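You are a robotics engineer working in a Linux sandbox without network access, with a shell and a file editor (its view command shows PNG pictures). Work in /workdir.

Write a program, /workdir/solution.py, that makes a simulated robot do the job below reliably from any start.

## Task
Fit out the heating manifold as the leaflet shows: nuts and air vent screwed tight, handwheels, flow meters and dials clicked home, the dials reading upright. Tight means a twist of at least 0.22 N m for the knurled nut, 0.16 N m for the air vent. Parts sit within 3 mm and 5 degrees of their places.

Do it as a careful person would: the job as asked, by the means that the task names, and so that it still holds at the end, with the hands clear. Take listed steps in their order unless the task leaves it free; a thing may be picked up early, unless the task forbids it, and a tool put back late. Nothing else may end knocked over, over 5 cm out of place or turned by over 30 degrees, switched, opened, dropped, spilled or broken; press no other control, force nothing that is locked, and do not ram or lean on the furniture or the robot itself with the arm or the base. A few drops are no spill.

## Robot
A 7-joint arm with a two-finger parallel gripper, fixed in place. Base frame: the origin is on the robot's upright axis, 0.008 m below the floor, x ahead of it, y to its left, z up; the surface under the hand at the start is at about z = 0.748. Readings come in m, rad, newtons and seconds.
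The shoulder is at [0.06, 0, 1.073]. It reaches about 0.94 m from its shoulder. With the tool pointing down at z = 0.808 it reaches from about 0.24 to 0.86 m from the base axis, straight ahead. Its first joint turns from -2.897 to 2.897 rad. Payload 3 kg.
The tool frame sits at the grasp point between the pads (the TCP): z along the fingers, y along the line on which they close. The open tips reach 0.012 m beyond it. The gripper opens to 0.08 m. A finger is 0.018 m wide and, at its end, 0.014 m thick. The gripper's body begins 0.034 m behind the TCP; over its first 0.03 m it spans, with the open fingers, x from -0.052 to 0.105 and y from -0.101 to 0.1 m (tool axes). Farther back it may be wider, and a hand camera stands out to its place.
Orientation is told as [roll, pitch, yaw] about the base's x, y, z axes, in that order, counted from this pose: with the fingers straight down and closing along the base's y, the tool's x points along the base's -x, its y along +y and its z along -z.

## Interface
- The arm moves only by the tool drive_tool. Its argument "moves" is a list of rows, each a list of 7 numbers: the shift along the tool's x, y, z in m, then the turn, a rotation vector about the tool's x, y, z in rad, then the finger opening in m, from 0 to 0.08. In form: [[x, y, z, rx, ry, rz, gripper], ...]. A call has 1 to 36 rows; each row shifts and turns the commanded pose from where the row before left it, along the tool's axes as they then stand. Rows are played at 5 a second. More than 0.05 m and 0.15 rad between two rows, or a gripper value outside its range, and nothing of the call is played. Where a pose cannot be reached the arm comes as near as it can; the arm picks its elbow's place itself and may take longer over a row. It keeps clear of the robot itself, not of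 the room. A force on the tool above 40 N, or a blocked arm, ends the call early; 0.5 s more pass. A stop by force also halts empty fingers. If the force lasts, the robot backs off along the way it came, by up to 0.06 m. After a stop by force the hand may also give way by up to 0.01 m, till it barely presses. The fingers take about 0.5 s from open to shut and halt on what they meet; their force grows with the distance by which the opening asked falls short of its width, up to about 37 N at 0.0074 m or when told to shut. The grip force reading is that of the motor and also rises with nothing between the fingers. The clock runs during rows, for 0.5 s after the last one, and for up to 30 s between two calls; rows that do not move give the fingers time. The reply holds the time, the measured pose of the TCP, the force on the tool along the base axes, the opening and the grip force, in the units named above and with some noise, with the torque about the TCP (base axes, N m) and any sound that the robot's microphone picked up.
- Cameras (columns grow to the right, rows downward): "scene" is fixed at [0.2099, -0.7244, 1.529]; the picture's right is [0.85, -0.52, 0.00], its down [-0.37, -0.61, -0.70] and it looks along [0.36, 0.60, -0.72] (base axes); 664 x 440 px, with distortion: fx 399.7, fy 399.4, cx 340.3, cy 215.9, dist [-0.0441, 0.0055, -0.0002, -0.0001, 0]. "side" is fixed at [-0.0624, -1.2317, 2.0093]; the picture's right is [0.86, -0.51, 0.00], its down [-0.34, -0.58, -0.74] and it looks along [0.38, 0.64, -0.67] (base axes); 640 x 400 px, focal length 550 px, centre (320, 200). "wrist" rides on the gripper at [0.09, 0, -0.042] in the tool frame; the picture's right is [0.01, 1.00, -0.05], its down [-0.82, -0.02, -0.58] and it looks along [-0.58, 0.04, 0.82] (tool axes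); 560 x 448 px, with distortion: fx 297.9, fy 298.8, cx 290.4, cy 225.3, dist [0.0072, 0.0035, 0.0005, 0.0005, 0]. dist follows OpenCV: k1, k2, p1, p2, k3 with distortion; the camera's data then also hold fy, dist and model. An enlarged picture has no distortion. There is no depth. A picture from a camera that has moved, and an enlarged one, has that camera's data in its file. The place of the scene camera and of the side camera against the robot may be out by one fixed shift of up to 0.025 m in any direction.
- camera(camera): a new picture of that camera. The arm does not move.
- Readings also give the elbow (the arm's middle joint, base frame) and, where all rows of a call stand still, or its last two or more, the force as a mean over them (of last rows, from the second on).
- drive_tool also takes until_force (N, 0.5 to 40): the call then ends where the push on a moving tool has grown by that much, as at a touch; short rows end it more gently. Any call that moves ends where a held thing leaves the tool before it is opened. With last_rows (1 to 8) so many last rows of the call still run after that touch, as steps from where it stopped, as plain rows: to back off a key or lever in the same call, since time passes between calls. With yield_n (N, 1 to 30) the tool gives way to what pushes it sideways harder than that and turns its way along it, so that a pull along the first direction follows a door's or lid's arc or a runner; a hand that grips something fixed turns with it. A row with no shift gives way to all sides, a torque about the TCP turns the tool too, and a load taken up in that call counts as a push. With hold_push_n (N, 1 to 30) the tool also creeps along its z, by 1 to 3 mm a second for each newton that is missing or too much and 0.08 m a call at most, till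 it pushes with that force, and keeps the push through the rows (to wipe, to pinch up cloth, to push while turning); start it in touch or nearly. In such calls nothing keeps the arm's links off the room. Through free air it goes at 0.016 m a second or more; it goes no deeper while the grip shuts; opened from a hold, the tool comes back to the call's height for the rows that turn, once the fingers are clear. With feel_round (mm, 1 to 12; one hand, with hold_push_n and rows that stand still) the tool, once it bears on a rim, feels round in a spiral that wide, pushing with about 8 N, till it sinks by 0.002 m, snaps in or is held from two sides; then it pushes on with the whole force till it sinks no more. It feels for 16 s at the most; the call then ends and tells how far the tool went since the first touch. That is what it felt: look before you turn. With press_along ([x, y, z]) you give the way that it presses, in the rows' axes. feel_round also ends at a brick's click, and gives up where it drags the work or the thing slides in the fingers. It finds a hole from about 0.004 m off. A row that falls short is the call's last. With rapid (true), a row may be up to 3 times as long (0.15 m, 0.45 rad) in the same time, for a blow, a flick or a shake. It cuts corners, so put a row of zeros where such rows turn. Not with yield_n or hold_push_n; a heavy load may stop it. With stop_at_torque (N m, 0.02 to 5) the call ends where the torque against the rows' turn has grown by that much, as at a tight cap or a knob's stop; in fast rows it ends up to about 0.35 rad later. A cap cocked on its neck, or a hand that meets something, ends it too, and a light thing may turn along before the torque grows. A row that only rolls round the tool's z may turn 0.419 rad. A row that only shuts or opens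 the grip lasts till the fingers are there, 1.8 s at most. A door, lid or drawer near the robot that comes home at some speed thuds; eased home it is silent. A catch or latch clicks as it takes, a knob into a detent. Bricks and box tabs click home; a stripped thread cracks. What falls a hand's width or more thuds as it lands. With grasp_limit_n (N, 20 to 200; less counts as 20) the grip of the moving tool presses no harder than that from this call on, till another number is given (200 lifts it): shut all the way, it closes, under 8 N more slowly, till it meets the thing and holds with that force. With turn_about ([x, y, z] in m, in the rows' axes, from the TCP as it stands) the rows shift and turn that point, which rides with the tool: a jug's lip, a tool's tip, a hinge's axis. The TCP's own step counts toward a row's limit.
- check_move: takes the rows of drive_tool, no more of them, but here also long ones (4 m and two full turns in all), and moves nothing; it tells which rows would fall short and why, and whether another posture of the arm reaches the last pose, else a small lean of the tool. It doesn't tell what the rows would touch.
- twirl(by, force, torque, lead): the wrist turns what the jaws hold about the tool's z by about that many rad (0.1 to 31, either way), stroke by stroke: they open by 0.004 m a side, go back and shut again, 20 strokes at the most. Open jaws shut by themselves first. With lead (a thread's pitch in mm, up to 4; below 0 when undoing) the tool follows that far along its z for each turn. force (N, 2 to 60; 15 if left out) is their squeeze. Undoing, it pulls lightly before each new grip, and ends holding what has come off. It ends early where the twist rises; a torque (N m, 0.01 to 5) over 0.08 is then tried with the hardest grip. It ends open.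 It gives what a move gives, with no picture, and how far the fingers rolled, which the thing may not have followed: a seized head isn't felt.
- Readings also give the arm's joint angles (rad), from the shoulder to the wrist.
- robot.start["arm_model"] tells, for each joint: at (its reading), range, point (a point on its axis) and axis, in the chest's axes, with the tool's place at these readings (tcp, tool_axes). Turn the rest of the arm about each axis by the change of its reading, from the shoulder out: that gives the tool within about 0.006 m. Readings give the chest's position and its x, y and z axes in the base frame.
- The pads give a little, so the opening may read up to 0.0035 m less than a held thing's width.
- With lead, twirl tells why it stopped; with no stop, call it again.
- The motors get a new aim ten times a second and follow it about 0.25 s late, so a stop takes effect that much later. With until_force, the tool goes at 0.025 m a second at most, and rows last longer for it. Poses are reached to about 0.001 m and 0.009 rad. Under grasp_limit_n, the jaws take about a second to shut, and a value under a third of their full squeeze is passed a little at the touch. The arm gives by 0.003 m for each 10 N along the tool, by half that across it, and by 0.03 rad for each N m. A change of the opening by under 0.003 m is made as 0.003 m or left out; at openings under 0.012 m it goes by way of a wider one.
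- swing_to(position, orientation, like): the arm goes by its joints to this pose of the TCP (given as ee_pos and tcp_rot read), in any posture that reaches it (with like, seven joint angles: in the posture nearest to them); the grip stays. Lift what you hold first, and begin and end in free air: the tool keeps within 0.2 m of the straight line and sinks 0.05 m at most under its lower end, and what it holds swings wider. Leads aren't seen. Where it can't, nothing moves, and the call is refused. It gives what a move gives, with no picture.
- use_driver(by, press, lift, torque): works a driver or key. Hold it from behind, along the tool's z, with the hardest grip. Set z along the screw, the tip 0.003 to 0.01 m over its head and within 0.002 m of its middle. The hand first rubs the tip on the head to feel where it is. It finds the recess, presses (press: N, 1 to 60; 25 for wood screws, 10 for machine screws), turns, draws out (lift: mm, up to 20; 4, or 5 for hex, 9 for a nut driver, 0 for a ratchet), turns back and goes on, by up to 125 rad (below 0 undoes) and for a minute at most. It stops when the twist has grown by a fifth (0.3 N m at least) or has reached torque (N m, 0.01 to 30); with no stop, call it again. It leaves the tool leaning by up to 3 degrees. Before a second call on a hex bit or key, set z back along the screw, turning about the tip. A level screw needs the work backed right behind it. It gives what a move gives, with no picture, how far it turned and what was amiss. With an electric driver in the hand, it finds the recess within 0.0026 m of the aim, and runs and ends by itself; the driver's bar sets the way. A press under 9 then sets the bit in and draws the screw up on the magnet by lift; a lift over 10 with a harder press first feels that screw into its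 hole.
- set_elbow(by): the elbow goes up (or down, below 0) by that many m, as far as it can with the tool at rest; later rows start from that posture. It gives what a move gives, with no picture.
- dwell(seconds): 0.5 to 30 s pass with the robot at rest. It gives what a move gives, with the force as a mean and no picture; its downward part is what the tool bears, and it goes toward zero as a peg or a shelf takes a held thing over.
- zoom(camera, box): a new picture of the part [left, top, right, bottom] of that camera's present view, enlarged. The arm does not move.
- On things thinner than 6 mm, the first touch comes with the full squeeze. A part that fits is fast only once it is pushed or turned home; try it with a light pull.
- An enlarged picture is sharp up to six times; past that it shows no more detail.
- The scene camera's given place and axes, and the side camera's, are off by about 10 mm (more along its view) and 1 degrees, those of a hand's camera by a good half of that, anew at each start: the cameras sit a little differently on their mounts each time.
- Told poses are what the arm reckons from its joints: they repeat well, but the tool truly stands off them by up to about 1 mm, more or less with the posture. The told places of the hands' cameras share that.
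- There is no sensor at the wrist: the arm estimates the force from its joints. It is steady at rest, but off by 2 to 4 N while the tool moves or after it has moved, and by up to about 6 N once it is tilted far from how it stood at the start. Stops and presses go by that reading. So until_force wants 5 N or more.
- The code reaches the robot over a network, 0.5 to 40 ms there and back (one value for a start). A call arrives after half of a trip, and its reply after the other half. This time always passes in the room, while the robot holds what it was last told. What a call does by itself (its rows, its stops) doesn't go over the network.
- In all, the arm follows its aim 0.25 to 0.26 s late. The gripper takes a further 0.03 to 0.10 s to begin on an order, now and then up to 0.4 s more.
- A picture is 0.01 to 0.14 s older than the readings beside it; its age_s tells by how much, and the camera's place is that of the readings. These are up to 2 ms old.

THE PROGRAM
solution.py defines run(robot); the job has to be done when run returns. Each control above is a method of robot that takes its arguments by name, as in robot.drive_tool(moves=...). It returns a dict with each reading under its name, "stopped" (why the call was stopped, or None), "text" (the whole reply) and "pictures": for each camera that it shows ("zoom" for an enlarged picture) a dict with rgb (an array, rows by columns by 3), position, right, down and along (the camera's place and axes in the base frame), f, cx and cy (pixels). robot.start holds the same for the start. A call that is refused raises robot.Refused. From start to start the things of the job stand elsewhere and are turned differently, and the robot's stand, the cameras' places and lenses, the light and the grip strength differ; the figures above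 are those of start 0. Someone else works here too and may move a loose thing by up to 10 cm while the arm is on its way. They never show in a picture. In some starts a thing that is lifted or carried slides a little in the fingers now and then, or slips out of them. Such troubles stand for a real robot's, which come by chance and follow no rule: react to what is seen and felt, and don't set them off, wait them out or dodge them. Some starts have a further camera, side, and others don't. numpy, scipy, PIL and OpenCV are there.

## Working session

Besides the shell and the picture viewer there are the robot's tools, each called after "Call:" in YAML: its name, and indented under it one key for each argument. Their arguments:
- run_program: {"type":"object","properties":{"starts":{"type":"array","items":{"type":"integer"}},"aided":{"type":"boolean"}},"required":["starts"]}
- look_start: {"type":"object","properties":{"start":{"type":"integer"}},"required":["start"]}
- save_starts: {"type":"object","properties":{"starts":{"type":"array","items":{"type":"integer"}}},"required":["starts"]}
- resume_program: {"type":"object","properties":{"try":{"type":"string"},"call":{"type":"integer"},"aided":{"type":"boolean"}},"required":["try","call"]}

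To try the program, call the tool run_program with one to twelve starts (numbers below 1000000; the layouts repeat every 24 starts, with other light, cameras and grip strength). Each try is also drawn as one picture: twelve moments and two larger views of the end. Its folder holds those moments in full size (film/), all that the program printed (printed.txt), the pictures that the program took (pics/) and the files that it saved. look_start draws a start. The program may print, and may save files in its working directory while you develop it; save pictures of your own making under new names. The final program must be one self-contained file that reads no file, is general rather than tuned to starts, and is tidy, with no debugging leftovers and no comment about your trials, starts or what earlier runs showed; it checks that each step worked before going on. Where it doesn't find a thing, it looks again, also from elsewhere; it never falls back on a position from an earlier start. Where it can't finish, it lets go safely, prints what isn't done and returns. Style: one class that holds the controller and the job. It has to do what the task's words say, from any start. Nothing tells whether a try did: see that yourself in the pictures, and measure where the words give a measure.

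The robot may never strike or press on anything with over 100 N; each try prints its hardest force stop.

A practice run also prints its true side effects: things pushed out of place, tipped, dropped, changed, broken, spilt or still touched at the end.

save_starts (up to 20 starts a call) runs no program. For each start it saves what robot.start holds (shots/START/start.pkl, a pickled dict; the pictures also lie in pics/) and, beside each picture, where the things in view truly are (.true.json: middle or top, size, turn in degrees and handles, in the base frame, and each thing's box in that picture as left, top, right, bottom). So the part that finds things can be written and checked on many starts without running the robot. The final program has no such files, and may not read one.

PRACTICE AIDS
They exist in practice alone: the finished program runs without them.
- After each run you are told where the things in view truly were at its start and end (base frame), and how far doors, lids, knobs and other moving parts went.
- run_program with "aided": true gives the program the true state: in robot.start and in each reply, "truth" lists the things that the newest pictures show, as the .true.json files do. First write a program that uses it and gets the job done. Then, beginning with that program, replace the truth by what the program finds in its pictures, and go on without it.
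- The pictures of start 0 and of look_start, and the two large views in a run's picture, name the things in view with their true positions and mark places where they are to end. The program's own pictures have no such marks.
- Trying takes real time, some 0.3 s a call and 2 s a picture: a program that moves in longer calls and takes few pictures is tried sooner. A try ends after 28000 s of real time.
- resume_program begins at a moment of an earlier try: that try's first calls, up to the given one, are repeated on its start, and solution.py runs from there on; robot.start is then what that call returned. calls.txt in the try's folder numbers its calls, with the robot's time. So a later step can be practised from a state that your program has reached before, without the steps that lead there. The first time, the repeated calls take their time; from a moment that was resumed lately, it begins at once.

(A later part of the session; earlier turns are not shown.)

```bash
cd /workdir && cat src/d_plan.py src/e_job.py
```

```text
    # ---- Planning

    def cells(self, points):
        """Rows and columns of the height map under points."""
        index = np.int32((points[..., :2] - self.origin[:2] + MAP_REACH) / CELL + 0.5)
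        index = np.clip(index, 0, int(2 * MAP_REACH / CELL))
        return index[..., 1], index[..., 0]

    def map_obstacles(self, without=None):
        """Maps the height of all but one part above the bench, and picks free spots on it."""
        heights = np.zeros((int(2 * MAP_REACH / CELL) + 1,) * 2, np.float32)
        slices = []
        for solid in self.fixtures + self.blocks:
            first, second = np.triu_indices(len(solid))
            points = np.linspace(solid[first], solid[second], 50).reshape(-1, 3)
            levels = np.arange(solid[:, 2].max(), solid[:, 2].min(), -0.005)
            slices += [(level, points[points[:, 2] > level - 0.008]) for level in levels]
        for level, points in sorted(slices, key=lambda item: item[0]):
            hull = cv2.convexHull(np.stack(self.cells(points)[::-1], 1))
            cv2.fillConvexPoly(heights, hull, level - self.origin[2])
        for part in self.parts + self.fitted:
            if part is not without:
                points = self.body(part, every=1)
                np.maximum.at(heights, self.cells(points), points[:, 2] - self.origin[2])
        self.heights = []
        for margin in MARGINS:
            disc = cv2.getStructuringElement(cv2.MORPH_ELLIPSE, (2 * round(margin / CELL) + 1,) * 2)
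            self.heights.append(cv2.dilate(heights + np.float32(margin) * (heights > 0), disc))
        space = cv2.distanceTransform(np.uint8(heights == 0), cv2.DIST_L2, 3) * CELL
        spots = self.origin + box_points([(-350, 350, -230, -50, 0, 0)], 20) @ self.frame.T * MM
        merit = (np.minimum(space[self.cells(spots)], 0.11)
                 - 0.2 * np.abs(np.linalg.norm(spots[:, :2], axis=1) - 0.5))
        self.spots = []
        for _ in range(4):
            self.spots.append(spots[merit.argmax()])
            merit[np.linalg.norm(spots - self.spots[-1], axis=1) < 0.07] = -1

    def room(self, points):
        """How many of the margins lie between these points and the obstacles."""
        if self.heights is None:
            return len(MARGINS)
        cells, levels = self.cells(points), points[:, 2] - self.origin[2]
        return next((count for count in range(len(MARGINS), 0, -1)
                     if (levels > self.heights[count - 1][cells]).all()), 0)

    def fingers(self, opening):
        finger = self.finger_points + Y * opening / 2
        return np.r_[finger, finger * [1, -1, 1]]

    def hand_room(self, position, axes, opening):
        """The room round the hand, from 0 (touching) to 3; its body needs more than a finger."""
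        fingers = self.room(position + self.fingers(opening) @ axes.T)
        return fingers and max(0, min(fingers, self.room(
            position - 0.003 * Z + self.hand_points @ axes.T) - 2))

    def reach(self, position, axes, from_above=True):
        """The best posture in which to come to a pose, and its cost; None if there is none."""
        postures = inverse(position, axes)
        starts = inverse(self.overhead(position, axes), axes) if from_above else postures
        if not len(postures) or not len(starts):
            return None
        _, _, elbows, wrists = forward(postures)
        slack = np.minimum(postures - JOINT_RANGE[:, 0], JOINT_RANGE[:, 1] - postures)
        costs = (np.abs(postures) @ [0, 0, 0.5, 0, 0.35, 0, 0]
                 + 3 * np.maximum(0.4 - slack, 0).sum(1)
                 + np.maximum([1, 0.25] - postures[:, [3, 5]], 0) @ [3, 2])
        ball = unit(box_points([(-1, 1, -1, 1, -1, -0.1)], 0.5)) * 0.065
        for index in np.argsort(costs)[:6]:
            changes = np.abs(starts - postures[index]).max(1)
            links = np.r_[np.linspace(elbows[index], wrists[index], 6),
                          [position - WRIST_TO_TOOL[2] * axes[:, 2]]]
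            if changes.min() < 0.9 and self.room((links[:, None] + ball).reshape(-1, 3)) > 3:
                return Record(posture=starts[changes.argmin()], cost=costs[index])
        return None

    def grips(self, part):
        """Tool poses in which the pads hold a resting part well, free of obstacles or not."""
        holds = [(2 * radius, *band) for radius, *band in KINDS[part.kind].holds]
        if part.tilt % 180:
            ways = list(itertools.product((0, 180), (0, 8, -8, 16, -16), holds))
            length = PROFILES[part.kind][-1][1]
            ways += [(yaw, 0, (length, None, None, length / 2)) for yaw in (90, 270)]
            bearing = part.pose[2]
        else:
            ways = list(itertools.product((np.arange(FACETS) + 0.5) * 360 / FACETS, (0,), holds))
            bearing = heading(getattr(part, 'up', self.frame[:, 1]))
        for (yaw, roll, (width, low, high, level)), pitch, gap in itertools.product(
                ways, range(-50, 51, 5), (0.007, 0.003)):
            axes = (rotation(part.axis * np.radians(roll)) @ turn(2, bearing + np.radians(yaw))
                    @ turn(1, np.radians(pitch)) @ DOWN)
            opening = min(width * self.scale + 2 * gap, WIDE_OPEN)
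            position = part.foot + part.axis * level * self.scale
            depth = np.abs(axes[2]) @ [0.009, opening / 2 + 0.014, FINGERTIP]
            position = position + unit(Z - axes[:, 1] * axes[2, 1]) * max(
                0, self.origin[2] + depth + 0.002 - position[2])
            foot, axis = (part.foot - position) @ axes, part.axis @ axes
            contact = 8
            if low is not None:
                band = foot + np.arange(low + 0.5, high)[:, None] * axis * self.scale
                contact = (np.abs(band[:, ::2] - [0, 0.0025]) < 0.0085).all(1).sum()
            if contact >= 5:
                cost = (0.15 * max(0, 12 - contact) + abs(roll) / 12 + abs(pitch) / 60
                        + 0.7 * (gap < 0.005) + (angle_between(self.axes, axes) > 0.35))
                cost += sum(2 for other in self.tried if angle_between(other.axes, axes) < 0.5
                            and np.linalg.norm(other.position - position) < 0.015)
                yield Record(kind=part.kind, position=position, axes=axes, opening=opening,
                             width=width * self.scale, foot=foot, axis=axis, cost=cost,
                             up=turn(2, bearing) @ X @ axes, level=level, tilt=part.tilt)

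    def placing(self, grip, target):
        """The best pose in which a grip brings its part to a seat, or at some tilt to the bench.

        A target has the part's foot (None for any free spot), its tilt (None for as it lay) and
        the degrees by which it may fall short of that tilt, to tip the rest of the way by itself.
        """
        lean = np.arctan2(grip.axis[0], -grip.axis[2])
        if target.tilt is None:
            attitude, tilt = grip.axes, grip.tilt
        else:
            tilt = target.tilt + target.short
            attitude = turn(1, lean - np.copysign(np.radians(tilt), lean)) @ DOWN
        yaws = np.radians(np.arange(-180, 180, 20))
        if target.foot is not None and grip.kind in DIALS:
            yaws = [-heading(attitude @ grip.up)]
        for spot in self.spots if target.foot is None else [target.foot]:
            options = []
            for yaw in yaws:
                axes = turn(2, heading(self.frame[:, 1]) + yaw) @ attitude
                foot, cost = spot, 0.25 * abs(yaw) + min(10 * abs(lean), 1)
                if target.foot is None:
                    pose = np.r_[spot[:2], heading(axes @ grip.axis)]
                    (foot,), (axis,) = self.resting(grip.kind, tilt, pose[None])
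                    cost = 1 - axis @ unit(spot * [1, 1, 0]) if target.tilt != 0 else 0
                position = foot - axes @ grip.foot
                if position[2] + (self.hand_points @ axes[2]).min() < self.origin[2] + 0.002:
                    return None
                room = self.hand_room(position + 0.001 * Z, axes, grip.width + 0.012)
                reach = room and self.reach(position, axes)
                if reach:
                    options.append(Record(position=position, axes=axes, posture=reach.posture,
                                          cost=cost + reach.cost + 0.8 * (3 - room), target=target))
            if options:
                return min(options, key=lambda option: option.cost)
        return None

    @staticmethod
    def suits(grip, target):
        """Whether a grip is of the sort that can serve a target."""
        lean = np.degrees(np.arccos(np.clip(-grip.axis[2], -1, 1)))
        if target.tilt is None:
            return True
        if abs(grip.axis[1]) > 0.5:
            return False
        if target.foot is None:
            return abs(lean - target.tilt - target.short) < 76
        return lean < 81 and grip.level > 30 if grip.kind in SLENDER else lean < 1

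    def plan(self, part, seat):
        """A grip and a target for a part: its seat if possible, else a better lie on the bench."""
        self.map_obstacles(without=part)
        targets = [Record(foot=seat, tilt=0, short=0)]
        if part.tilt == 180:
            targets += [Record(foot=None, tilt=90, short=short) for short in (0, 5, 10, 15)]
        else:
            targets += [Record(foot=None, tilt=0, short=short)
                        for short in range(0, KINDS[part.kind].rocks + 1, 5)]
        targets += [Record(foot=None, tilt=None, short=0)]
        grips = sorted(self.grips(part), key=lambda grip: grip.cost)
        for least, target in itertools.product((2, 1), targets):
            best = None
            for grip in grips:
                if not self.suits(grip, target) or best and grip.cost > best.cost:
                    continue
                if not hasattr(grip, 'room'):
                    grip.room = self.hand_room(grip.position, grip.axes, grip.opening)
                    grip.reach = grip.room and self.reach(grip.position, grip.axes)
                if grip.room < least or not grip.reach:
                    continue
                cost = grip.cost + grip.reach.cost + 0.8 * (3 - grip.room)
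                place = not (best and cost > best.cost) and self.placing(grip, target)
                if place and not (best and cost + place.cost > best.cost):
                    best = Record(part=part, grip=grip, place=place, cost=cost + place.cost)
            if best:
                best.cost += 10 * (target.foot is None) + 20 * (least == 1)
                return best
        return None

    def lookout(self, part, grip):
        """A place on the way to a grip from which the camera looks steeply down on the part."""
        top = self.overhead(grip.position, grip.axes)
        eye, along = self.camera @ grip.axes.T
        for distance, steep in itertools.product((0.125, 0.15, 0.175, 0.2), (0.33, 0.2, 0.05)):
            steps = np.arange(0.015, distance, CELL)[:, None]
            tilt = unit(np.cross(-along, Z)) * min(steep, np.arccos(-along[2]))
            sight = self.body(part).mean(0) - steps * (rotation(tilt) @ along)
            position = sight[-1] - eye
            above = np.r_[top[:2], position[2]]
            way = np.r_[np.linspace(top, position, 8), np.linspace(position, above, 8)]
            postures = inverse(position, grip.axes)
            easy = (np.abs(postures - grip.reach.posture).max(1) < 0.7) & (postures[:, 3] > 0.75)
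            if (easy.any() and position[2] > self.origin[2] + 0.085 and self.room(sight) > 1
                    and all(self.hand_room(point, grip.axes, grip.opening) > 2 for point in way)):
                return position
        return top


    # ---- Taking and setting down

    def approach(self, kind, seat):
        """Brings the hand over a part of a kind until a close look bears out a plan for it."""
        kinds = [part.kind for part in self.parts]
        parts = ([part for part in self.parts if part.kind == kind]
                 or [part for part in self.parts if kinds.count(part.kind) > self.wanted(part.kind)])
        for looks in range(5):
            plans = list(filter(None, (self.plan(part, seat) for part in parts)))
            if not plans:
                break
            plan = min(plans, key=lambda plan: plan.cost)
            self.map_obstacles(without=plan.part)
            if looks and angle_between(self.axes, plan.grip.axes) < 0.35:
                return plan
            self.rise()
            self.tried.append(plan.grip)
            self.swing(plan.grip.reach.posture)
            self.set_jaws(plan.grip.opening)
            self.go(self.lookout(plan.part, plan.grip), plan.grip.axes)
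            parts = [self.inspect(plan.part, kind)]
            self.tried.pop()
        raise RuntimeError(f'no {kind} was found that the fingers can get at')

    def take(self, part, grip):
        """Lowers the open fingers round a part, closes them on it and lifts it."""
        self.jaws = grip.opening
        self.tried.append(grip)
        self.go(np.r_[grip.position[:2], self.position[2]], grip.axes, speed=0.08, within=0.0012)
        if self.feel_down(grip.position, force=10, speed=0.025):
            raise RuntimeError(f'the fingers met something beside the {grip.kind}')
        self.set_jaws(0)
        grip.foot[::2] = ((part.foot - self.position) @ self.axes)[::2]
        if not -0.005 < self.opening - grip.width < 0.003:
            self.set_jaws(grip.opening)
            raise RuntimeError(f'the fingers did not close on the {grip.kind}')
        self.parts = [other for other in self.parts if other is not part]
        self.held = self.tried.pop()
        self.rise()

    def carry(self, place, above):
        """Carries the held part to some height above its place."""
        self.swing(place.posture)
        self.go(place.position + above * Z, place.axes, speed=0.1)

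    def release(self):
        self.held = None
        self.set_jaws(self.opening + 0.013)
        self.rise()

    def set_down(self, place):
        """Puts the held part on the bench and notes how it should now lie."""
        grip, target = self.held, place.target
        self.carry(place, 0.02)
        self.feel_down(place.position - 0.004 * Z, force=6, speed=0.008)
        axis = self.axes @ grip.axis
        middle = self.position + self.axes @ grip.foot + axis * middle_of(grip.kind) * self.scale
        tilt = grip.tilt if target.tilt is None else target.tilt
        pose = np.r_[middle[:2], heading(axis)]
        (foot,), (axis,) = self.resting(grip.kind, tilt, pose[None])
        self.parts.append(Record(kind=grip.kind, tilt=tilt, pose=pose, foot=foot, axis=axis))
        self.release()

    # ---- Fitting

    def foot_height(self, grip):
        """The height of the gripped part's foot above the bench, in nominal millimetres."""
        return (self.position + self.axes @ grip.foot - self.origin)[2] / self.scale

    def enter(self, place, station):
        """Lowers the held part onto its seat, feeling round for it if it stops on a rim."""
        grip, kind = self.held, KINDS[self.held.kind]
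        self.carry(place, (kind.meet - kind.home + 22) * self.scale)
        base, self.sounds = self.on_manifold([*station, 0]) - place.axes @ grip.foot, ''
        for aside in (0, 0.003, -0.003):
            start = base + unit(np.cross(place.axes[:, 1], Z)) * aside
            self.go(start + (kind.meet + 10) * self.scale * Z, place.axes, 0.03, within=0.001)
            self.feel_down(start + (kind.home - 1) * self.scale * Z, force=7)
            for felt in range(4):
                if felt:
                    self.feel_round()
                off = np.linalg.norm((self.position - start)[:2])
                # A part that has slid in the fingers reads high, but the seat keeps it in place.
                allowance = 4 if felt and off < 0.002 else 0
                if off < 0.0065 and self.foot_height(grip) < kind.entered + allowance:
                    return
                if off > 0.004:
                    break
            self.go(np.r_[self.position[:2], base[2] + (kind.meet + 10) * self.scale], speed=0.03)
        raise RuntimeError(f'the {grip.kind} did not go onto its seat')

    def withstands(self, twist):
        """Whether the part between the open fingers stands up to a twist before they slip."""
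        self.move(self.aim[0], self.aim[1] @ turn(2, -0.8 if self.joints[6] > 0 else 0))
        for _ in range(6):
            turned = self.robot.drive_tool(moves=[[0] * 7] * 2 + [[0, 0, 0, 0, 0, 0.02, 0]] * 5)
            if turned['moment'][2] - self.set_jaws(self.jaws)['moment'][2] > twist:
                return True
        return False

    def screw_tight(self):
        """Turns the held part until the twist has risen, and checks that it ran down first."""
        grip, kind, self.held = self.held, KINDS[self.held.kind], None
        level = self.origin[2] + (kind.home + kind.holds[0][3] + 2) * self.scale
        position = np.r_[(self.position + self.axes @ grip.foot)[:2], level]
        rolled, tight = 0, False
        self.set_jaws(grip.width + 0.012)
        for by in (17, 10, 6, 6, 6, 6, 6):
            self.go(position, turn(2, heading(-self.axes[:, 0])) @ DOWN, speed=0.03)
            reply = self.read(self.robot.twirl(by=by, force=25, torque=SCREW_TWIST, lead=1.5))
            rolled += reply['fingers rolled']
            tight = ('twist' in str(reply['stopped'])
                     or rolled > 24 and self.withstands(1.15 * kind.twist))
            if tight or reply['stopped']:
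                break
        self.set_jaws(self.jaws)
        self.rise()
        if not tight or rolled < 10:
            raise RuntimeError(f'the {grip.kind} did not screw down tight')

    def click_home(self):
        """Presses the held part until it clicks, if need be with the closed fingertips."""
        grip = self.held
        self.feel_down(self.position - 0.018 * Z, force=28, speed=0.006)
        top = self.position + self.axes @ grip.foot + PROFILES[grip.kind][-1][1] * self.scale * Z
        self.release()
        if 'snap' not in self.sounds:
            self.visit(self.overhead(top, DOWN), heading(self.frame[:, 1]))
            self.set_jaws(0)
            self.go(top + (FINGERTIP + 0.025) * Z, within=0.001)
            self.feel_down(top - 0.008 * Z, force=32, speed=0.006)
            self.rise()
        if 'snap' not in self.sounds:
            raise RuntimeError(f'the {grip.kind} did not click')

    def fit(self, kind, station):
        """Fetches a part and fixes it at its station; after a mishap it looks the bench over."""
        seat, mishaps, surveys = self.on_manifold([*station, KINDS[kind].home]), 0, 0
        for _ in range(30):
            try:
                if surveys < mishaps:
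                    self.empty_hand()
                    self.survey(mishaps)
                    surveys = mishaps
                plan = self.approach(kind, seat)
                self.take(plan.part, plan.grip)
                if plan.place.target.foot is not None:
                    self.enter(plan.place, station)
                    break
                self.set_down(plan.place)
            except (RuntimeError, self.robot.Refused):
                mishaps += 1
                if mishaps == 10:
                    raise
        else:
            raise RuntimeError(f'the {kind} could not be taken the right way round')
        {'loose': self.release, 'thread': self.screw_tight,
         'click': self.click_home}[KINDS[kind].fixing]()
        self.fitted.append(Record(kind=kind, foot=seat, axis=Z))

    def empty_hand(self):
        """Lifts the hand clear and puts down what it holds, if need be where it came from."""
        self.rise()
        if self.held:
            grip, target = self.held, Record(foot=None, tilt=None, short=0)
            self.set_down(self.placing(grip, target) or Record(
                position=grip.position, axes=grip.axes, posture=grip.reach.posture, target=target))

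    # ---- The job

    def prepare(self):
        """Finds the manifold and all parts; returns the handwheels in the circuits' order."""
        overview = self.find_manifold()
        sightings = self.calibrate(overview)
        wheels = self.read_labels(self.remount(overview))
        self.fixtures = [self.on_manifold(box_corners(box)) for box in MANIFOLD]
        self.survey()
        self.adjust(sightings, self.touch_bench(), 1e-4)
        return wheels

    def run(self):
        steps = []
        try:
            wheels = self.prepare()
            steps += [(kind, (x, REAR)) for kind in ('valve insert', 'knurled nut')
                      for x in CIRCUITS]
            steps += [('air vent', (VENT_X, REAR))]
            steps += [(kind, (x, REAR)) for kind, x in zip(wheels, CIRCUITS)]
            steps += [('flow meter', (x, FRONT)) for x in CIRCUITS]
            steps += [(kind, (DIAL_X, y)) for kind, y in zip(DIALS, (REAR, FRONT))]
            for step in steps:
                self.fit(*step)
        except (RuntimeError, self.robot.Refused) as trouble:
            left = ', '.join(kind for kind, _ in steps[len(self.fitted):]) or 'all parts'
            print(f'Stopped because {trouble}. Not fitted: {left}.')
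            with contextlib.suppress(RuntimeError, self.robot.Refused):
                self.empty_hand()


def run(robot):
    ManifoldFitter(robot).run()
```

```bash
cd /workdir && cat dev/build.py dev/wrap.py dev/ed.py dev/tr.sh dev/load.py; ls dev exp tmp runs | head -150
```

```text
import glob,sys
s=''.join(open(f).read() for f in sorted(glob.glob('/workdir/src/*.py')))
o=dict(a.split('=',1) for a in sys.argv[1:] if '=' in a)
if 'final' not in sys.argv: s=s.replace('mishaps += 1','mishaps += 1; self.on_trouble()').replace('mishaps == 10','mishaps == 10 or self.looping()')+open('/workdir/dev/wrap.py').read()+f"RESUME={o.get('resume')!r}\nUNTIL={o.get('until',99)}\n"+(open(o['extra']).read() if 'extra' in o else '')
compile(s,'x','exec'); open('/workdir/solution.py','w').write(s); print(s.count('\n'),'lines')


# ======== development harness ========
import pickle, time, traceback, copy, os
np.set_printoptions(precision=1, suppress=True, linewidth=250)
START = int(os.getcwd().split('start')[-1].split('_')[0]); LOG = open('trace.txt', 'w')
def log(*a): print(*a, file=LOG, flush=True)
class Spy:
    feels = 0
    def __init__(s, r): s.r, s.start, s.Refused, s.n, s.t, s.pic, s.truth = r, r.start, r.Refused, 0, 0, None, None
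    def __getattr__(s, name):
        def call(**k):
            s.n += 1; s.feels += 'feel_round' in k
            try: r = getattr(s.r, name)(**k)
            except s.Refused as e: log('      REFUSED', name, e); print('REFUSED', name, str(e)[:150]); raise
            if 'moves' in k: m = np.array(k['moves']); k = dict(k, moves='%d %s' % (len(m), m[:, :6].sum(0) * 1000))
            if name == 'swing_to': k = {'like': np.round(k['like'], 2).tolist(), 'dq': round(float(np.abs(np.array(r['joint angles']) - k['like']).max()), 2)}
            s.t = r.get('t', s.t)
            if r.get('pictures'): s.pic = dict(list(r['pictures'].values())[0]); s.pic['rgb'] = None; s.pic['n'] = s.n; s.truth = r.get('truth')
            x = {a: b for a, b in r.items() if 'stopped' not in a and a not in ('text', 't', 'ee_pos', 'tcp_rot', 'force', 'moment', 'opening', 'grasp_force', 'joint angles', 'elbow', 'chest position', 'chest axes', 'pictures', 'truth', "joints allow a turn about the tool's z of", 'mean force', 'stops so far')}
            log('     ', s.n, s.t, name, *k.values(), '>', *([np.array(r['ee_pos']) * 1000, 'F', r['force'], 'Mz', r['moment'][2], 'o', r['opening'], r['grasp_force'], (r['stopped'] or '')[:60], x or ''] if 'ee_pos' in r else []))
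            if 'heard' in r and r['heard'] not in ('snap', 'thud'): print('heard', r['heard'], s.n)
            return r
        return call
def state(f): return copy.deepcopy({k: v for k, v in f.__dict__.items() if k not in ('robot', 'heights', 'finger_points', 'hand_points', 'notes', 'events')})
class Dev(ManifoldFitter):
    notes = []; events = []
    def asked(s, *a): return True
    def note(s, *a): log('  ', *a)
    def event(s, what, st, **k):
        s.events.append(dict(k, what=what, state=st, pic=s.robot.pic, truth=s.robot.truth)); pickle.dump(s.events, open('events.pkl', 'wb'))
    def local(s, p): return (p - s.origin) @ s.frame / s.scale
    def look(s):
        v = super().look(); fr = traceback.extract_stack(); who = fr[-3].name if fr[-2].name == 'visit' else fr[-2].name
        s.event(who, state(s)); return v
    def inspect(s, t, k):
        s.target = t; p = super().inspect(t, k); s.note('inspect', p.kind, p.tilt, 'moved', (p.pose - t.pose) * [1000, 1000, 57], 'e%.2f c%.1f' % (p.edges, p.colours), len(s.parts)); return p
    def survey(s, *a):
        t = time.process_time(); super().survey(*a); m = ' '.join(sorted(p.kind[:3] + (str(p.tilt) if p.tilt != KINDS[p.kind].rests[0] else '') for p in s.parts))
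        s.note('survey', m, '%.0fs' % (time.process_time() - t))
        odd = {k[:3]: n for k in KINDS if (n := sum(p.kind == k for p in s.parts) - s.wanted(k))}
        if odd or len(s.blocks) != 2: print('survey', s.robot.n, len(s.blocks), odd)
    def approach(s, *a):
        p = super().approach(*a); g = p.grip
        s.note('plan', g.kind, s.local(p.part.foot), 'room', g.room, 'pitch %.0f' % np.degrees(np.arccos(-g.axes[2, 2])), 'level', g.level, 'to', 'seat' if p.place.target.foot is not None else (p.place.target.tilt, p.place.target.short)); return p
    def feel_down(s, *a, **k):
        r = super().feel_down(*a, **k)
        if s.held: s.note('foot', s.local(s.position + s.axes @ s.held.foot), r)
        return r
    def enter(s, t, st):
        s.pecks = s.robot.feels; s.station = st
        try: super().enter(t, st)
        finally:
            n = s.robot.feels - s.pecks; s.note('feels', n, s.held and s.local(s.position + s.axes @ s.held.foot)); s.notes.append('f' * n)
    def withstands(s, *a):
        t = super().withstands(*a); s.note('twist', t); s.notes.append('+' if t else '-'); return t
    def move(s, p, *a, **k):
        r = super().move(p, *a, **k)
        if not r: log('          err', (s.position - p) * 1000, Rotation.from_matrix(s.aim[1].T @ s.axes).as_rotvec() * 1000)
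        return r
    def set_down(s, *a): s.notes.append('s'); return super().set_down(*a)
    seen = []
    def looping(s): return len(s.seen) > 3 and len(set(s.seen[-4:])) == 1 and 'slipped' not in s.seen[-1]
    def on_trouble(s):
        import sys
        e = sys.exc_info()[1]; s.seen.append(str(e)); s.note('TROUBLE', e, s.local(s.position))
        if 'slipped' in str(e): s.notes.append('(slip %d)' % s.robot.n)
        else: print('trouble', s.robot.n, str(e)[:100])
    def carry(s, place, above):
        super().carry(place, above)
        if s.robot.truth: s.look()
    def fit(s, kind, st):
        if any(p.kind == kind and np.allclose(s.local(p.foot)[:2], st, atol=5) for p in s.fitted): return
        if len(s.fitted) >= UNTIL or not s.asked(kind, st): return
        pickle.dump(state(s), open('state%d.pkl' % len(s.fitted), 'wb')); log('STEP', len(s.fitted), kind, st, 'after call', s.robot.n, 't', s.robot.t)
        s.notes.append('|' + kind[0].upper()); super().fit(kind, st)
    def prepare(s):
        if RESUME:
            s.__dict__.update(pickle.load(open(RESUME, 'rb'))); s.read(s.robot.start); s.map_obstacles(); return list(WHEEL_COLOURS)
        return super().prepare()
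def run(robot):
    f = Dev(Spy(robot)); t = time.time()
    try: f.run()
    except Exception: print(traceback.format_exc()[-900:])
    print(''.join(f.notes), 'fitted', len(f.fitted), 't %.0f real %.0f cpu %.0f' % (f.robot.t, time.time() - t, time.process_time()), 'yaw %.1f' % np.degrees(heading(f.frame[:, 0])))
    pickle.dump(state(f), open('end.pkl', 'wb'))
import re,glob
def rep(old,new,n=1):
    hit=[f for f in sorted(glob.glob('/workdir/src/*.py')) if old in open(f).read()]
    assert len(hit)==1,(len(hit),old); s=open(hit[0]).read(); assert s.count(old)==n,(s.count(old),old); open(hit[0],'w').write(s.replace(old,new))
def meth(name,new):
    for f in sorted(glob.glob('/workdir/src/*.py')):
        s=open(f).read(); m=re.search(r'^    def %s\(.*?(?=^    def |^    @|^    # ----|^def |\Z)'%name,s,re.S|re.M)
        if m:
            tail='\n\n\n' if s[m.end():].startswith('def ') else '\n\n'
            open(f,'w').write(s[:m.start()]+(new.strip('\n')+tail if new else '')+s[m.end():]); return
    raise KeyError(name)
#!/bin/bash
# tr.sh run from to
awk -v a=$2 -v b=$3 '/^      [0-9]/{n=$1} n>=a&&n<=b' /workdir/runs/$1/trace.txt | sed 's/  */ /g; s/drive_tool/d/; s/stopped in row/stop/' | grep -v err | sed -E 's/8 5 .[^]]*]/feel/; s/swing_to/s/; s/the force on the tool changed.*/touch/' | cut -c1-${4:-230}
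import glob,sys,pickle,time,os
sys.path[:0]=['/workdir']
os.environ.setdefault('OPENBLAS_NUM_THREADS','1')
SRC=''.join(open(f).read() for f in sorted(glob.glob('/workdir/src/*.py')))
open('/workdir/tmp/all.py','w').write(SRC)
exec(compile(SRC,'/workdir/tmp/all.py','exec'))
from mont import mont
np.set_printoptions(precision=2,suppress=True,linewidth=200)
def kind_of(t): return {'dial thermometer':'thermometer'}.get(t['name'],t['name'])
def reading(p,R,o,q=None): return {'ee_pos':p,'tcp_rot':Rotation.from_matrix(R@DOWN).as_euler('xyz'),'opening':o,'joint angles':q if q is not None else np.zeros(7),'stopped':None,'pictures':{'wrist':{'position':p+R@[.087,0,-.043],'along':R@[-.58,0,.82]}}}
def draw(f,v,parts,k=1,solids=()):
    im=cv2.resize(v.rgb[...,::-1],None,fx=k,fy=k,interpolation=cv2.INTER_CUBIC)
    for p in parts:
        P=f.outline(v,p.kind,p.foot,p.axis)[0]; q=np.int32((project(v,P[in_picture(v,P)])+.5)*k); im[q[:,1],q[:,0]]=(255,0,255)
    for s in solids:
        cv2.drawContours(im,[c*k for c in cv2.findContours(np.uint8(silhouette(v,[s])),0,1)[0]],-1,(0,0,255))
    return im
def events(run,what=None):
    for e in pickle.load(open(f'/workdir/runs/{run}/events.pkl','rb')):
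        if what is None or e['what'] in what: yield e
def restore(run,e):
    f=ManifoldFitter.__new__(ManifoldFitter); f.finger_points=box_points(FINGER,4.6)*MM; f.hand_points=box_points(HAND,10)*MM; f.heights=None; f.__dict__.update(e['state'])
    pic=dict(e['pic']); pic['rgb']=cv2.imread(pic_file(run,pic['n']))[...,::-1].copy()
    return f,f.view_of(pic)
def pic_file(run,n):
    N=[int(l.split()[0]) for l in open(f'/workdir/runs/{run}/trace.txt') if l.startswith('      ') and l.split()[0].isdigit() and l.split()[2] in ('camera','zoom')]
    F=sorted(glob.glob(f'/workdir/runs/{run}/pics/*.png'),key=lambda f:int(os.path.basename(f).split('_')[0]))
    return F[len(F)-len(N)+N.index(n)]
dev:
build.py
ed.py
load.py
t_alt.py
t_hand.py
t_hard.py
t_insp.py
t_plan.py
t_rest.py
t_slide.py
t_stock.py
t_survey.py
tr.sh
wrap.py

exp:
ax.py
base.py
c.py
collect.py
e1.py
e2.py
e3.py
e4.py
e5.py
kin.py
m0.py
x1.py
x2.py

runs:
002_start0
004_start0
005_start0
006_start0
006_start24
006_start48
007_start0
008_start0
008_start24
008_start48
009_start0
009_start1
009_start10
009_start11
009_start2
009_start27
009_start31
009_start4
009_start5
009_start6
009_start8
009_start9
010_start1
010_start7
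011_start0
011_start1
011_start24
011_start25
011_start49
011_start73
012_start1
013_start73
014_start1
015_start0
015_start4
015_start5
015_start7
015_start73
015_start9
016_start0
016_start3
016_start5
016_start6
016_start7
016_start9

tmp:
a.png
all.py
b.png
cal.pkl
cal0.pkl
col.npy
d.py
o1.txt
o2.txt
p1.py
s0.png
s6.png
src_v1
t1.py
t2.py
t3.py
t4.py
t5.py
t6.py
t7.py
t8.py
t9.py
world0.pkl
world1.pkl
world10.pkl
world11.pkl
world2.pkl
world3.pkl
world4.pkl
world5.pkl
world6.pkl
world7.pkl
world8.pkl
world9.pkl
```

```bash
cd /workdir && cat dev/t_plan.py dev/t_rest.py dev/t_hard.py dev/t_stock.py
```

```text
exec(open('/workdir/dev/load.py').read())
STEPS=[('valve insert',x,REAR) for x in CIRCUITS]+[('knurled nut',x,REAR) for x in CIRCUITS]+[('air vent',VENT_X,REAR)]+[(k,x,REAR) for k,x in zip(WHEEL_COLOURS,CIRCUITS)]+[('flow meter',x,FRONT) for x in CIRCUITS]+[(k,DIAL_X,y) for k,y in zip(DIALS,(REAR,FRONT))]
for s in map(int,sys.argv[1:]):
    f=ManifoldFitter(Record(start=reading([.5,0,1],DOWN,.08))); f.__dict__.update(pickle.load(open(f'tmp/world{s}.pkl','rb')))
    out=[];T=0
    for kind,x,y in STEPS:
        seat=f.on_manifold([x,y,KINDS[kind].home]); t0=time.time()
        P=[(f.plan(p,seat),p) for p in f.parts if p.kind==kind]; T=max(T,(time.time()-t0)/max(1,len(P)))
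        if P:
            pl,p=min(P,key=lambda a:a[0].cost+10*(a[0].place.target.foot is None) if a[0] else 99)
            w=np.int32((p.foot-f.origin)@f.frame/MM)[:2]
            if pl and pl.cost<6: pass
            elif pl: out.append(f"{kind[:3]}{'' if pl.place.target.foot is not None else '>'+str(pl.place.target.tilt)} r{pl.grip.room} c{pl.cost:.1f} p{np.degrees(np.arccos(-pl.grip.axes[2,2])):.0f}"+(str(w) if pl.grip.room<3 else ''))
            else: out.append(f'{kind} NONE {w}')
            f.parts=[q for q in f.parts if q is not p]
        f.fitted.append(Record(kind=kind,foot=seat,axis=Z))
    print(s,'%.1fs'%T,' | '.join(out),flush=True)
exec(open('/workdir/dev/load.py').read())
f=ManifoldFitter(Record(start=reading([.5,0,1],DOWN,.08))); f.__dict__.update(pickle.load(open(f'tmp/world{sys.argv[1]}.pkl','rb'))); f.parts=[]; rs=np.random.default_rng(1)
for kind in ['valve insert','knurled nut','air vent','blue handwheel','flow meter','thermometer']:
    if kind=='flow meter': f.fitted=[Record(kind=k,foot=f.on_manifold([x,REAR,96]),axis=Z) for k,x in zip(WHEEL_COLOURS,CIRCUITS)]
    seat=f.on_manifold([{'air vent':VENT_X,'thermometer':DIAL_X}.get(kind,0),FRONT if kind[0] in 'ft' else REAR,KINDS[kind].home])
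    for tilt in KINDS[kind].rests:
        out=[]; t0=time.time()
        for k in range(4 if tilt%180 else 1):
            pose=np.r_[f.on_manifold([rs.uniform(-300,300),-190,0])[:2],k*1.57]; (ft,),(ax,)=f.resting(kind,tilt,pose[None]); p=Record(kind=kind,tilt=tilt,pose=pose,foot=ft,axis=ax); f.parts=[p]
            pl=f.plan(p,seat)
            out.append(f"{'seat' if pl.place.target.foot is not None else (pl.place.target.tilt,pl.place.target.short)} c{pl.cost%10:.1f} p{np.degrees(np.arccos(-pl.grip.axes[2,2])):.0f}" if pl else 'NONE')
        print(kind[:5],tilt,'%.0fs'%((time.time()-t0)/len(out)),' | '.join(out),flush=True)
exec(open('/workdir/dev/load.py').read())
L=[]
for s,kind,w in ((8,'pressure gauge',(35,101)),(11,'knurled nut',(-8,114)),(2,'flow meter',(375,175)),(6,'air vent',(448,139)),(2,'blue handwheel',(-94,104)),(3,'flow meter',(66,136))):
    f=ManifoldFitter(Record(start=reading([.5,0,1],DOWN,.08))); f.__dict__.update(pickle.load(open(f'tmp/world{s}.pkl','rb')))
    p=min(f.parts,key=lambda p:np.linalg.norm(((p.foot-f.origin)@f.frame/MM)[:2]-w)); f.map_obstacles(); r,c=f.cells(p.foot)
    h=f.heights[0][r-110:r+110,c-110:c+110].T[::-1,::-1]; im=cv2.applyColorMap(np.uint8(np.clip(h/.15,0,1)*255),cv2.COLORMAP_TURBO); cv2.putText(im,f'{s} {kind[:5]} r{np.hypot(*p.foot[:2]):.2f}',(2,12),0,.4,(255,255,255)); L.append(im)
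    S=f.fixtures[-1]; print(s,'leaflet',np.int32((S[:2]-f.origin)@f.frame/MM)[:,:2].tolist(),f.scale)
mont(L,'tmp/a.png',6,1.2)
exec(open('/workdir/dev/load.py').read())
# t_stock run[:call] ... : replays surveys and compares with the truth
L=[]
for a in sys.argv[1:]:
    run,*n=a.split(':'); EE=list(events(run,['survey']))
    K=5 if int(run[:3])<16 else 6
    for i in range(0,len(EE)-K+1,K):
        E=EE[i:i+K]; N=E[-1]['pic']['n']
        if n and str(N) not in n: continue
        R=[restore(run,e) for e in E]; f=R[-1][0]; V=[r[1] for r in R]; t0=time.time(); f.take_stock(V); out=[]
        T={tuple(t['centre']):kind_of(t) for e in E for t in e['truth'] or [] if kind_of(t) in KINDS and t['centre'][2]<f.origin[2]+.06}
        for p in f.parts:
            mid=p.foot+p.axis*PROFILES[p.kind][-1][1]/2*f.scale; c=[c for c in T if T[c]==p.kind and np.linalg.norm(c-mid)<.008]
            if c: T.pop(c[0])
            if not c and E[0]['truth'] or p.tilt!=KINDS[p.kind].rests[0] or p.edges<.85: out.append(f"{'' if c else 'FALSE '}{p.kind[:3]}{p.tilt}{np.int32((p.foot-f.origin)@f.frame/MM)[:2]} {p.evidence:.0f} c{p.colours:.1f} e{p.edges:.2f};")
        print(run,N,'%.0fs'%(time.time()-t0),len(f.blocks),*out,*[f'MISS {k}{np.int32((c-f.origin)@f.frame/MM)}' for c,k in T.items()],flush=True)
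        if n: L+=[draw(f,v,f.parts,1,f.blocks+f.fixtures[-1:]) for v in (V if len(sys.argv)==2 else (V[1],V[0],V[-1]))]
if L: mont(L,'tmp/a.png',3,1)
```

```bash
cd /workdir && cat dev/t_survey.py; python dev/build.py; ls runs/009_start8 runs/009_start8/pics | head -50; df -h /workdir | tail -1
```

```text
exec(open('/workdir/dev/load.py').read())
L=[];W={}
for s in map(int,sys.argv[1:]):
    lg=pickle.load(open(f'runs/009_start{s}/log.pkl','rb')); t0=time.time()
    f=ManifoldFitter(Record(start=dict(reading(lg[0]['p'],lg[0]['R'],.08),pictures={'scene':lg[0],'wrist':lg[1]})))
    seq=iter((2,5,6,9,8,7,3,4)); V=[]
    def visit(*a):
        l=lg[next(seq)]; f.read(reading(l['p'],l['R'],l['opening'],l['q'])); V.append(f.view_of(l)); return V[-1]
    f.visit=visit; f.rise=lambda:None; mf=f.match_faces; ev=[]
    def m2(*a): r=mf(*a); ev.append(int(r.evidence/1000)); return r
    f.match_faces=m2
    ov=f.find_manifold(); S=f.calibrate(ov); order=f.read_labels(f.remount(ov)); e=f.adjust(S,lg[-1]['p'][2]-.012,1e-4); t1=time.time()
    f.fixtures=[f.on_manifold(box_corners(b)) for b in MANIFOLD]; f.survey(overview=ov)
    T=[]
    for l in lg:
        for t in l.get('truth') or []:
            if not any(np.allclose(o['centre'],t['centre'],atol=.003) for o in T): T.append(t)
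    out=[];used=[];Q=[]
    for t in T:
        c=np.array(t['centre'][:2])
        if kind_of(t) in KINDS:
            cs=[(np.linalg.norm((p.foot+p.axis*PROFILES[p.kind][-1][1]/2*f.scale)[:2]-c)*1000,i) for i,p in enumerate(f.parts)]; d,i=min(cs); p=f.parts[i]
            if d<10: used.append(i)
            if d>2 or p.kind!=kind_of(t) or abs(p.tilt-t['tilt'])>3: out.append(f"{t['name']} {d:.1f} as {p.kind} {p.tilt}")
            else: Q.append((d,p.evidence,p.colours,p.edges))
        else: out.append('%s %.1f'%(t['name'][:5],min(np.linalg.norm((b[:,:2].max(0)+b[:,:2].min(0))/2-c)*1000 for b in f.blocks+f.fixtures[-1:])))
    out+=[f'EXTRA {p.kind} {p.tilt} {p.evidence:.0f} {p.colours:.1f} {p.edges:.2f}' for i,p in enumerate(f.parts) if i not in used]
    print(s,ev,[o[0] for o in order],'%.3f rms %.2f'%(f.scale*1000,e.std()),len(f.blocks),out,np.min(Q,0)[1:],'%.0f+%.0fs'%(t1-t0,time.time()-t1),flush=True)
    L+=[draw(f,v,f.parts,1,f.blocks+f.fixtures[-1:]) for v in (V[-2],ov,V[-1])]
    pickle.dump({k:getattr(f,k) for k in 'origin frame scale mount fixtures blocks parts'.split()},open(f'tmp/world{s%24}.pkl','wb'))
mont(L,f'tmp/s{sys.argv[1]}.png',3,1)
1392 lines
runs/009_start8:
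calls.txt
film
film.png
log.pkl
pics
printed.txt
solution.py

runs/009_start8/pics:
000_scene.json
000_scene.png
000_side.json
000_side.png
000_wrist.json
000_wrist.png
004_wrist.json
004_wrist.png
007_wrist.json
007_wrist.png
011_wrist.json
011_wrist.png
015_wrist.json
015_wrist.png
018_wrist.json
018_wrist.png
022_wrist.json
022_wrist.png
025_wrist.json
025_wrist.png
029_wrist.json
029_wrist.png
031_wrist.json
031_wrist.png
/dev/vda        252G  2.5G   79G   3% /
```

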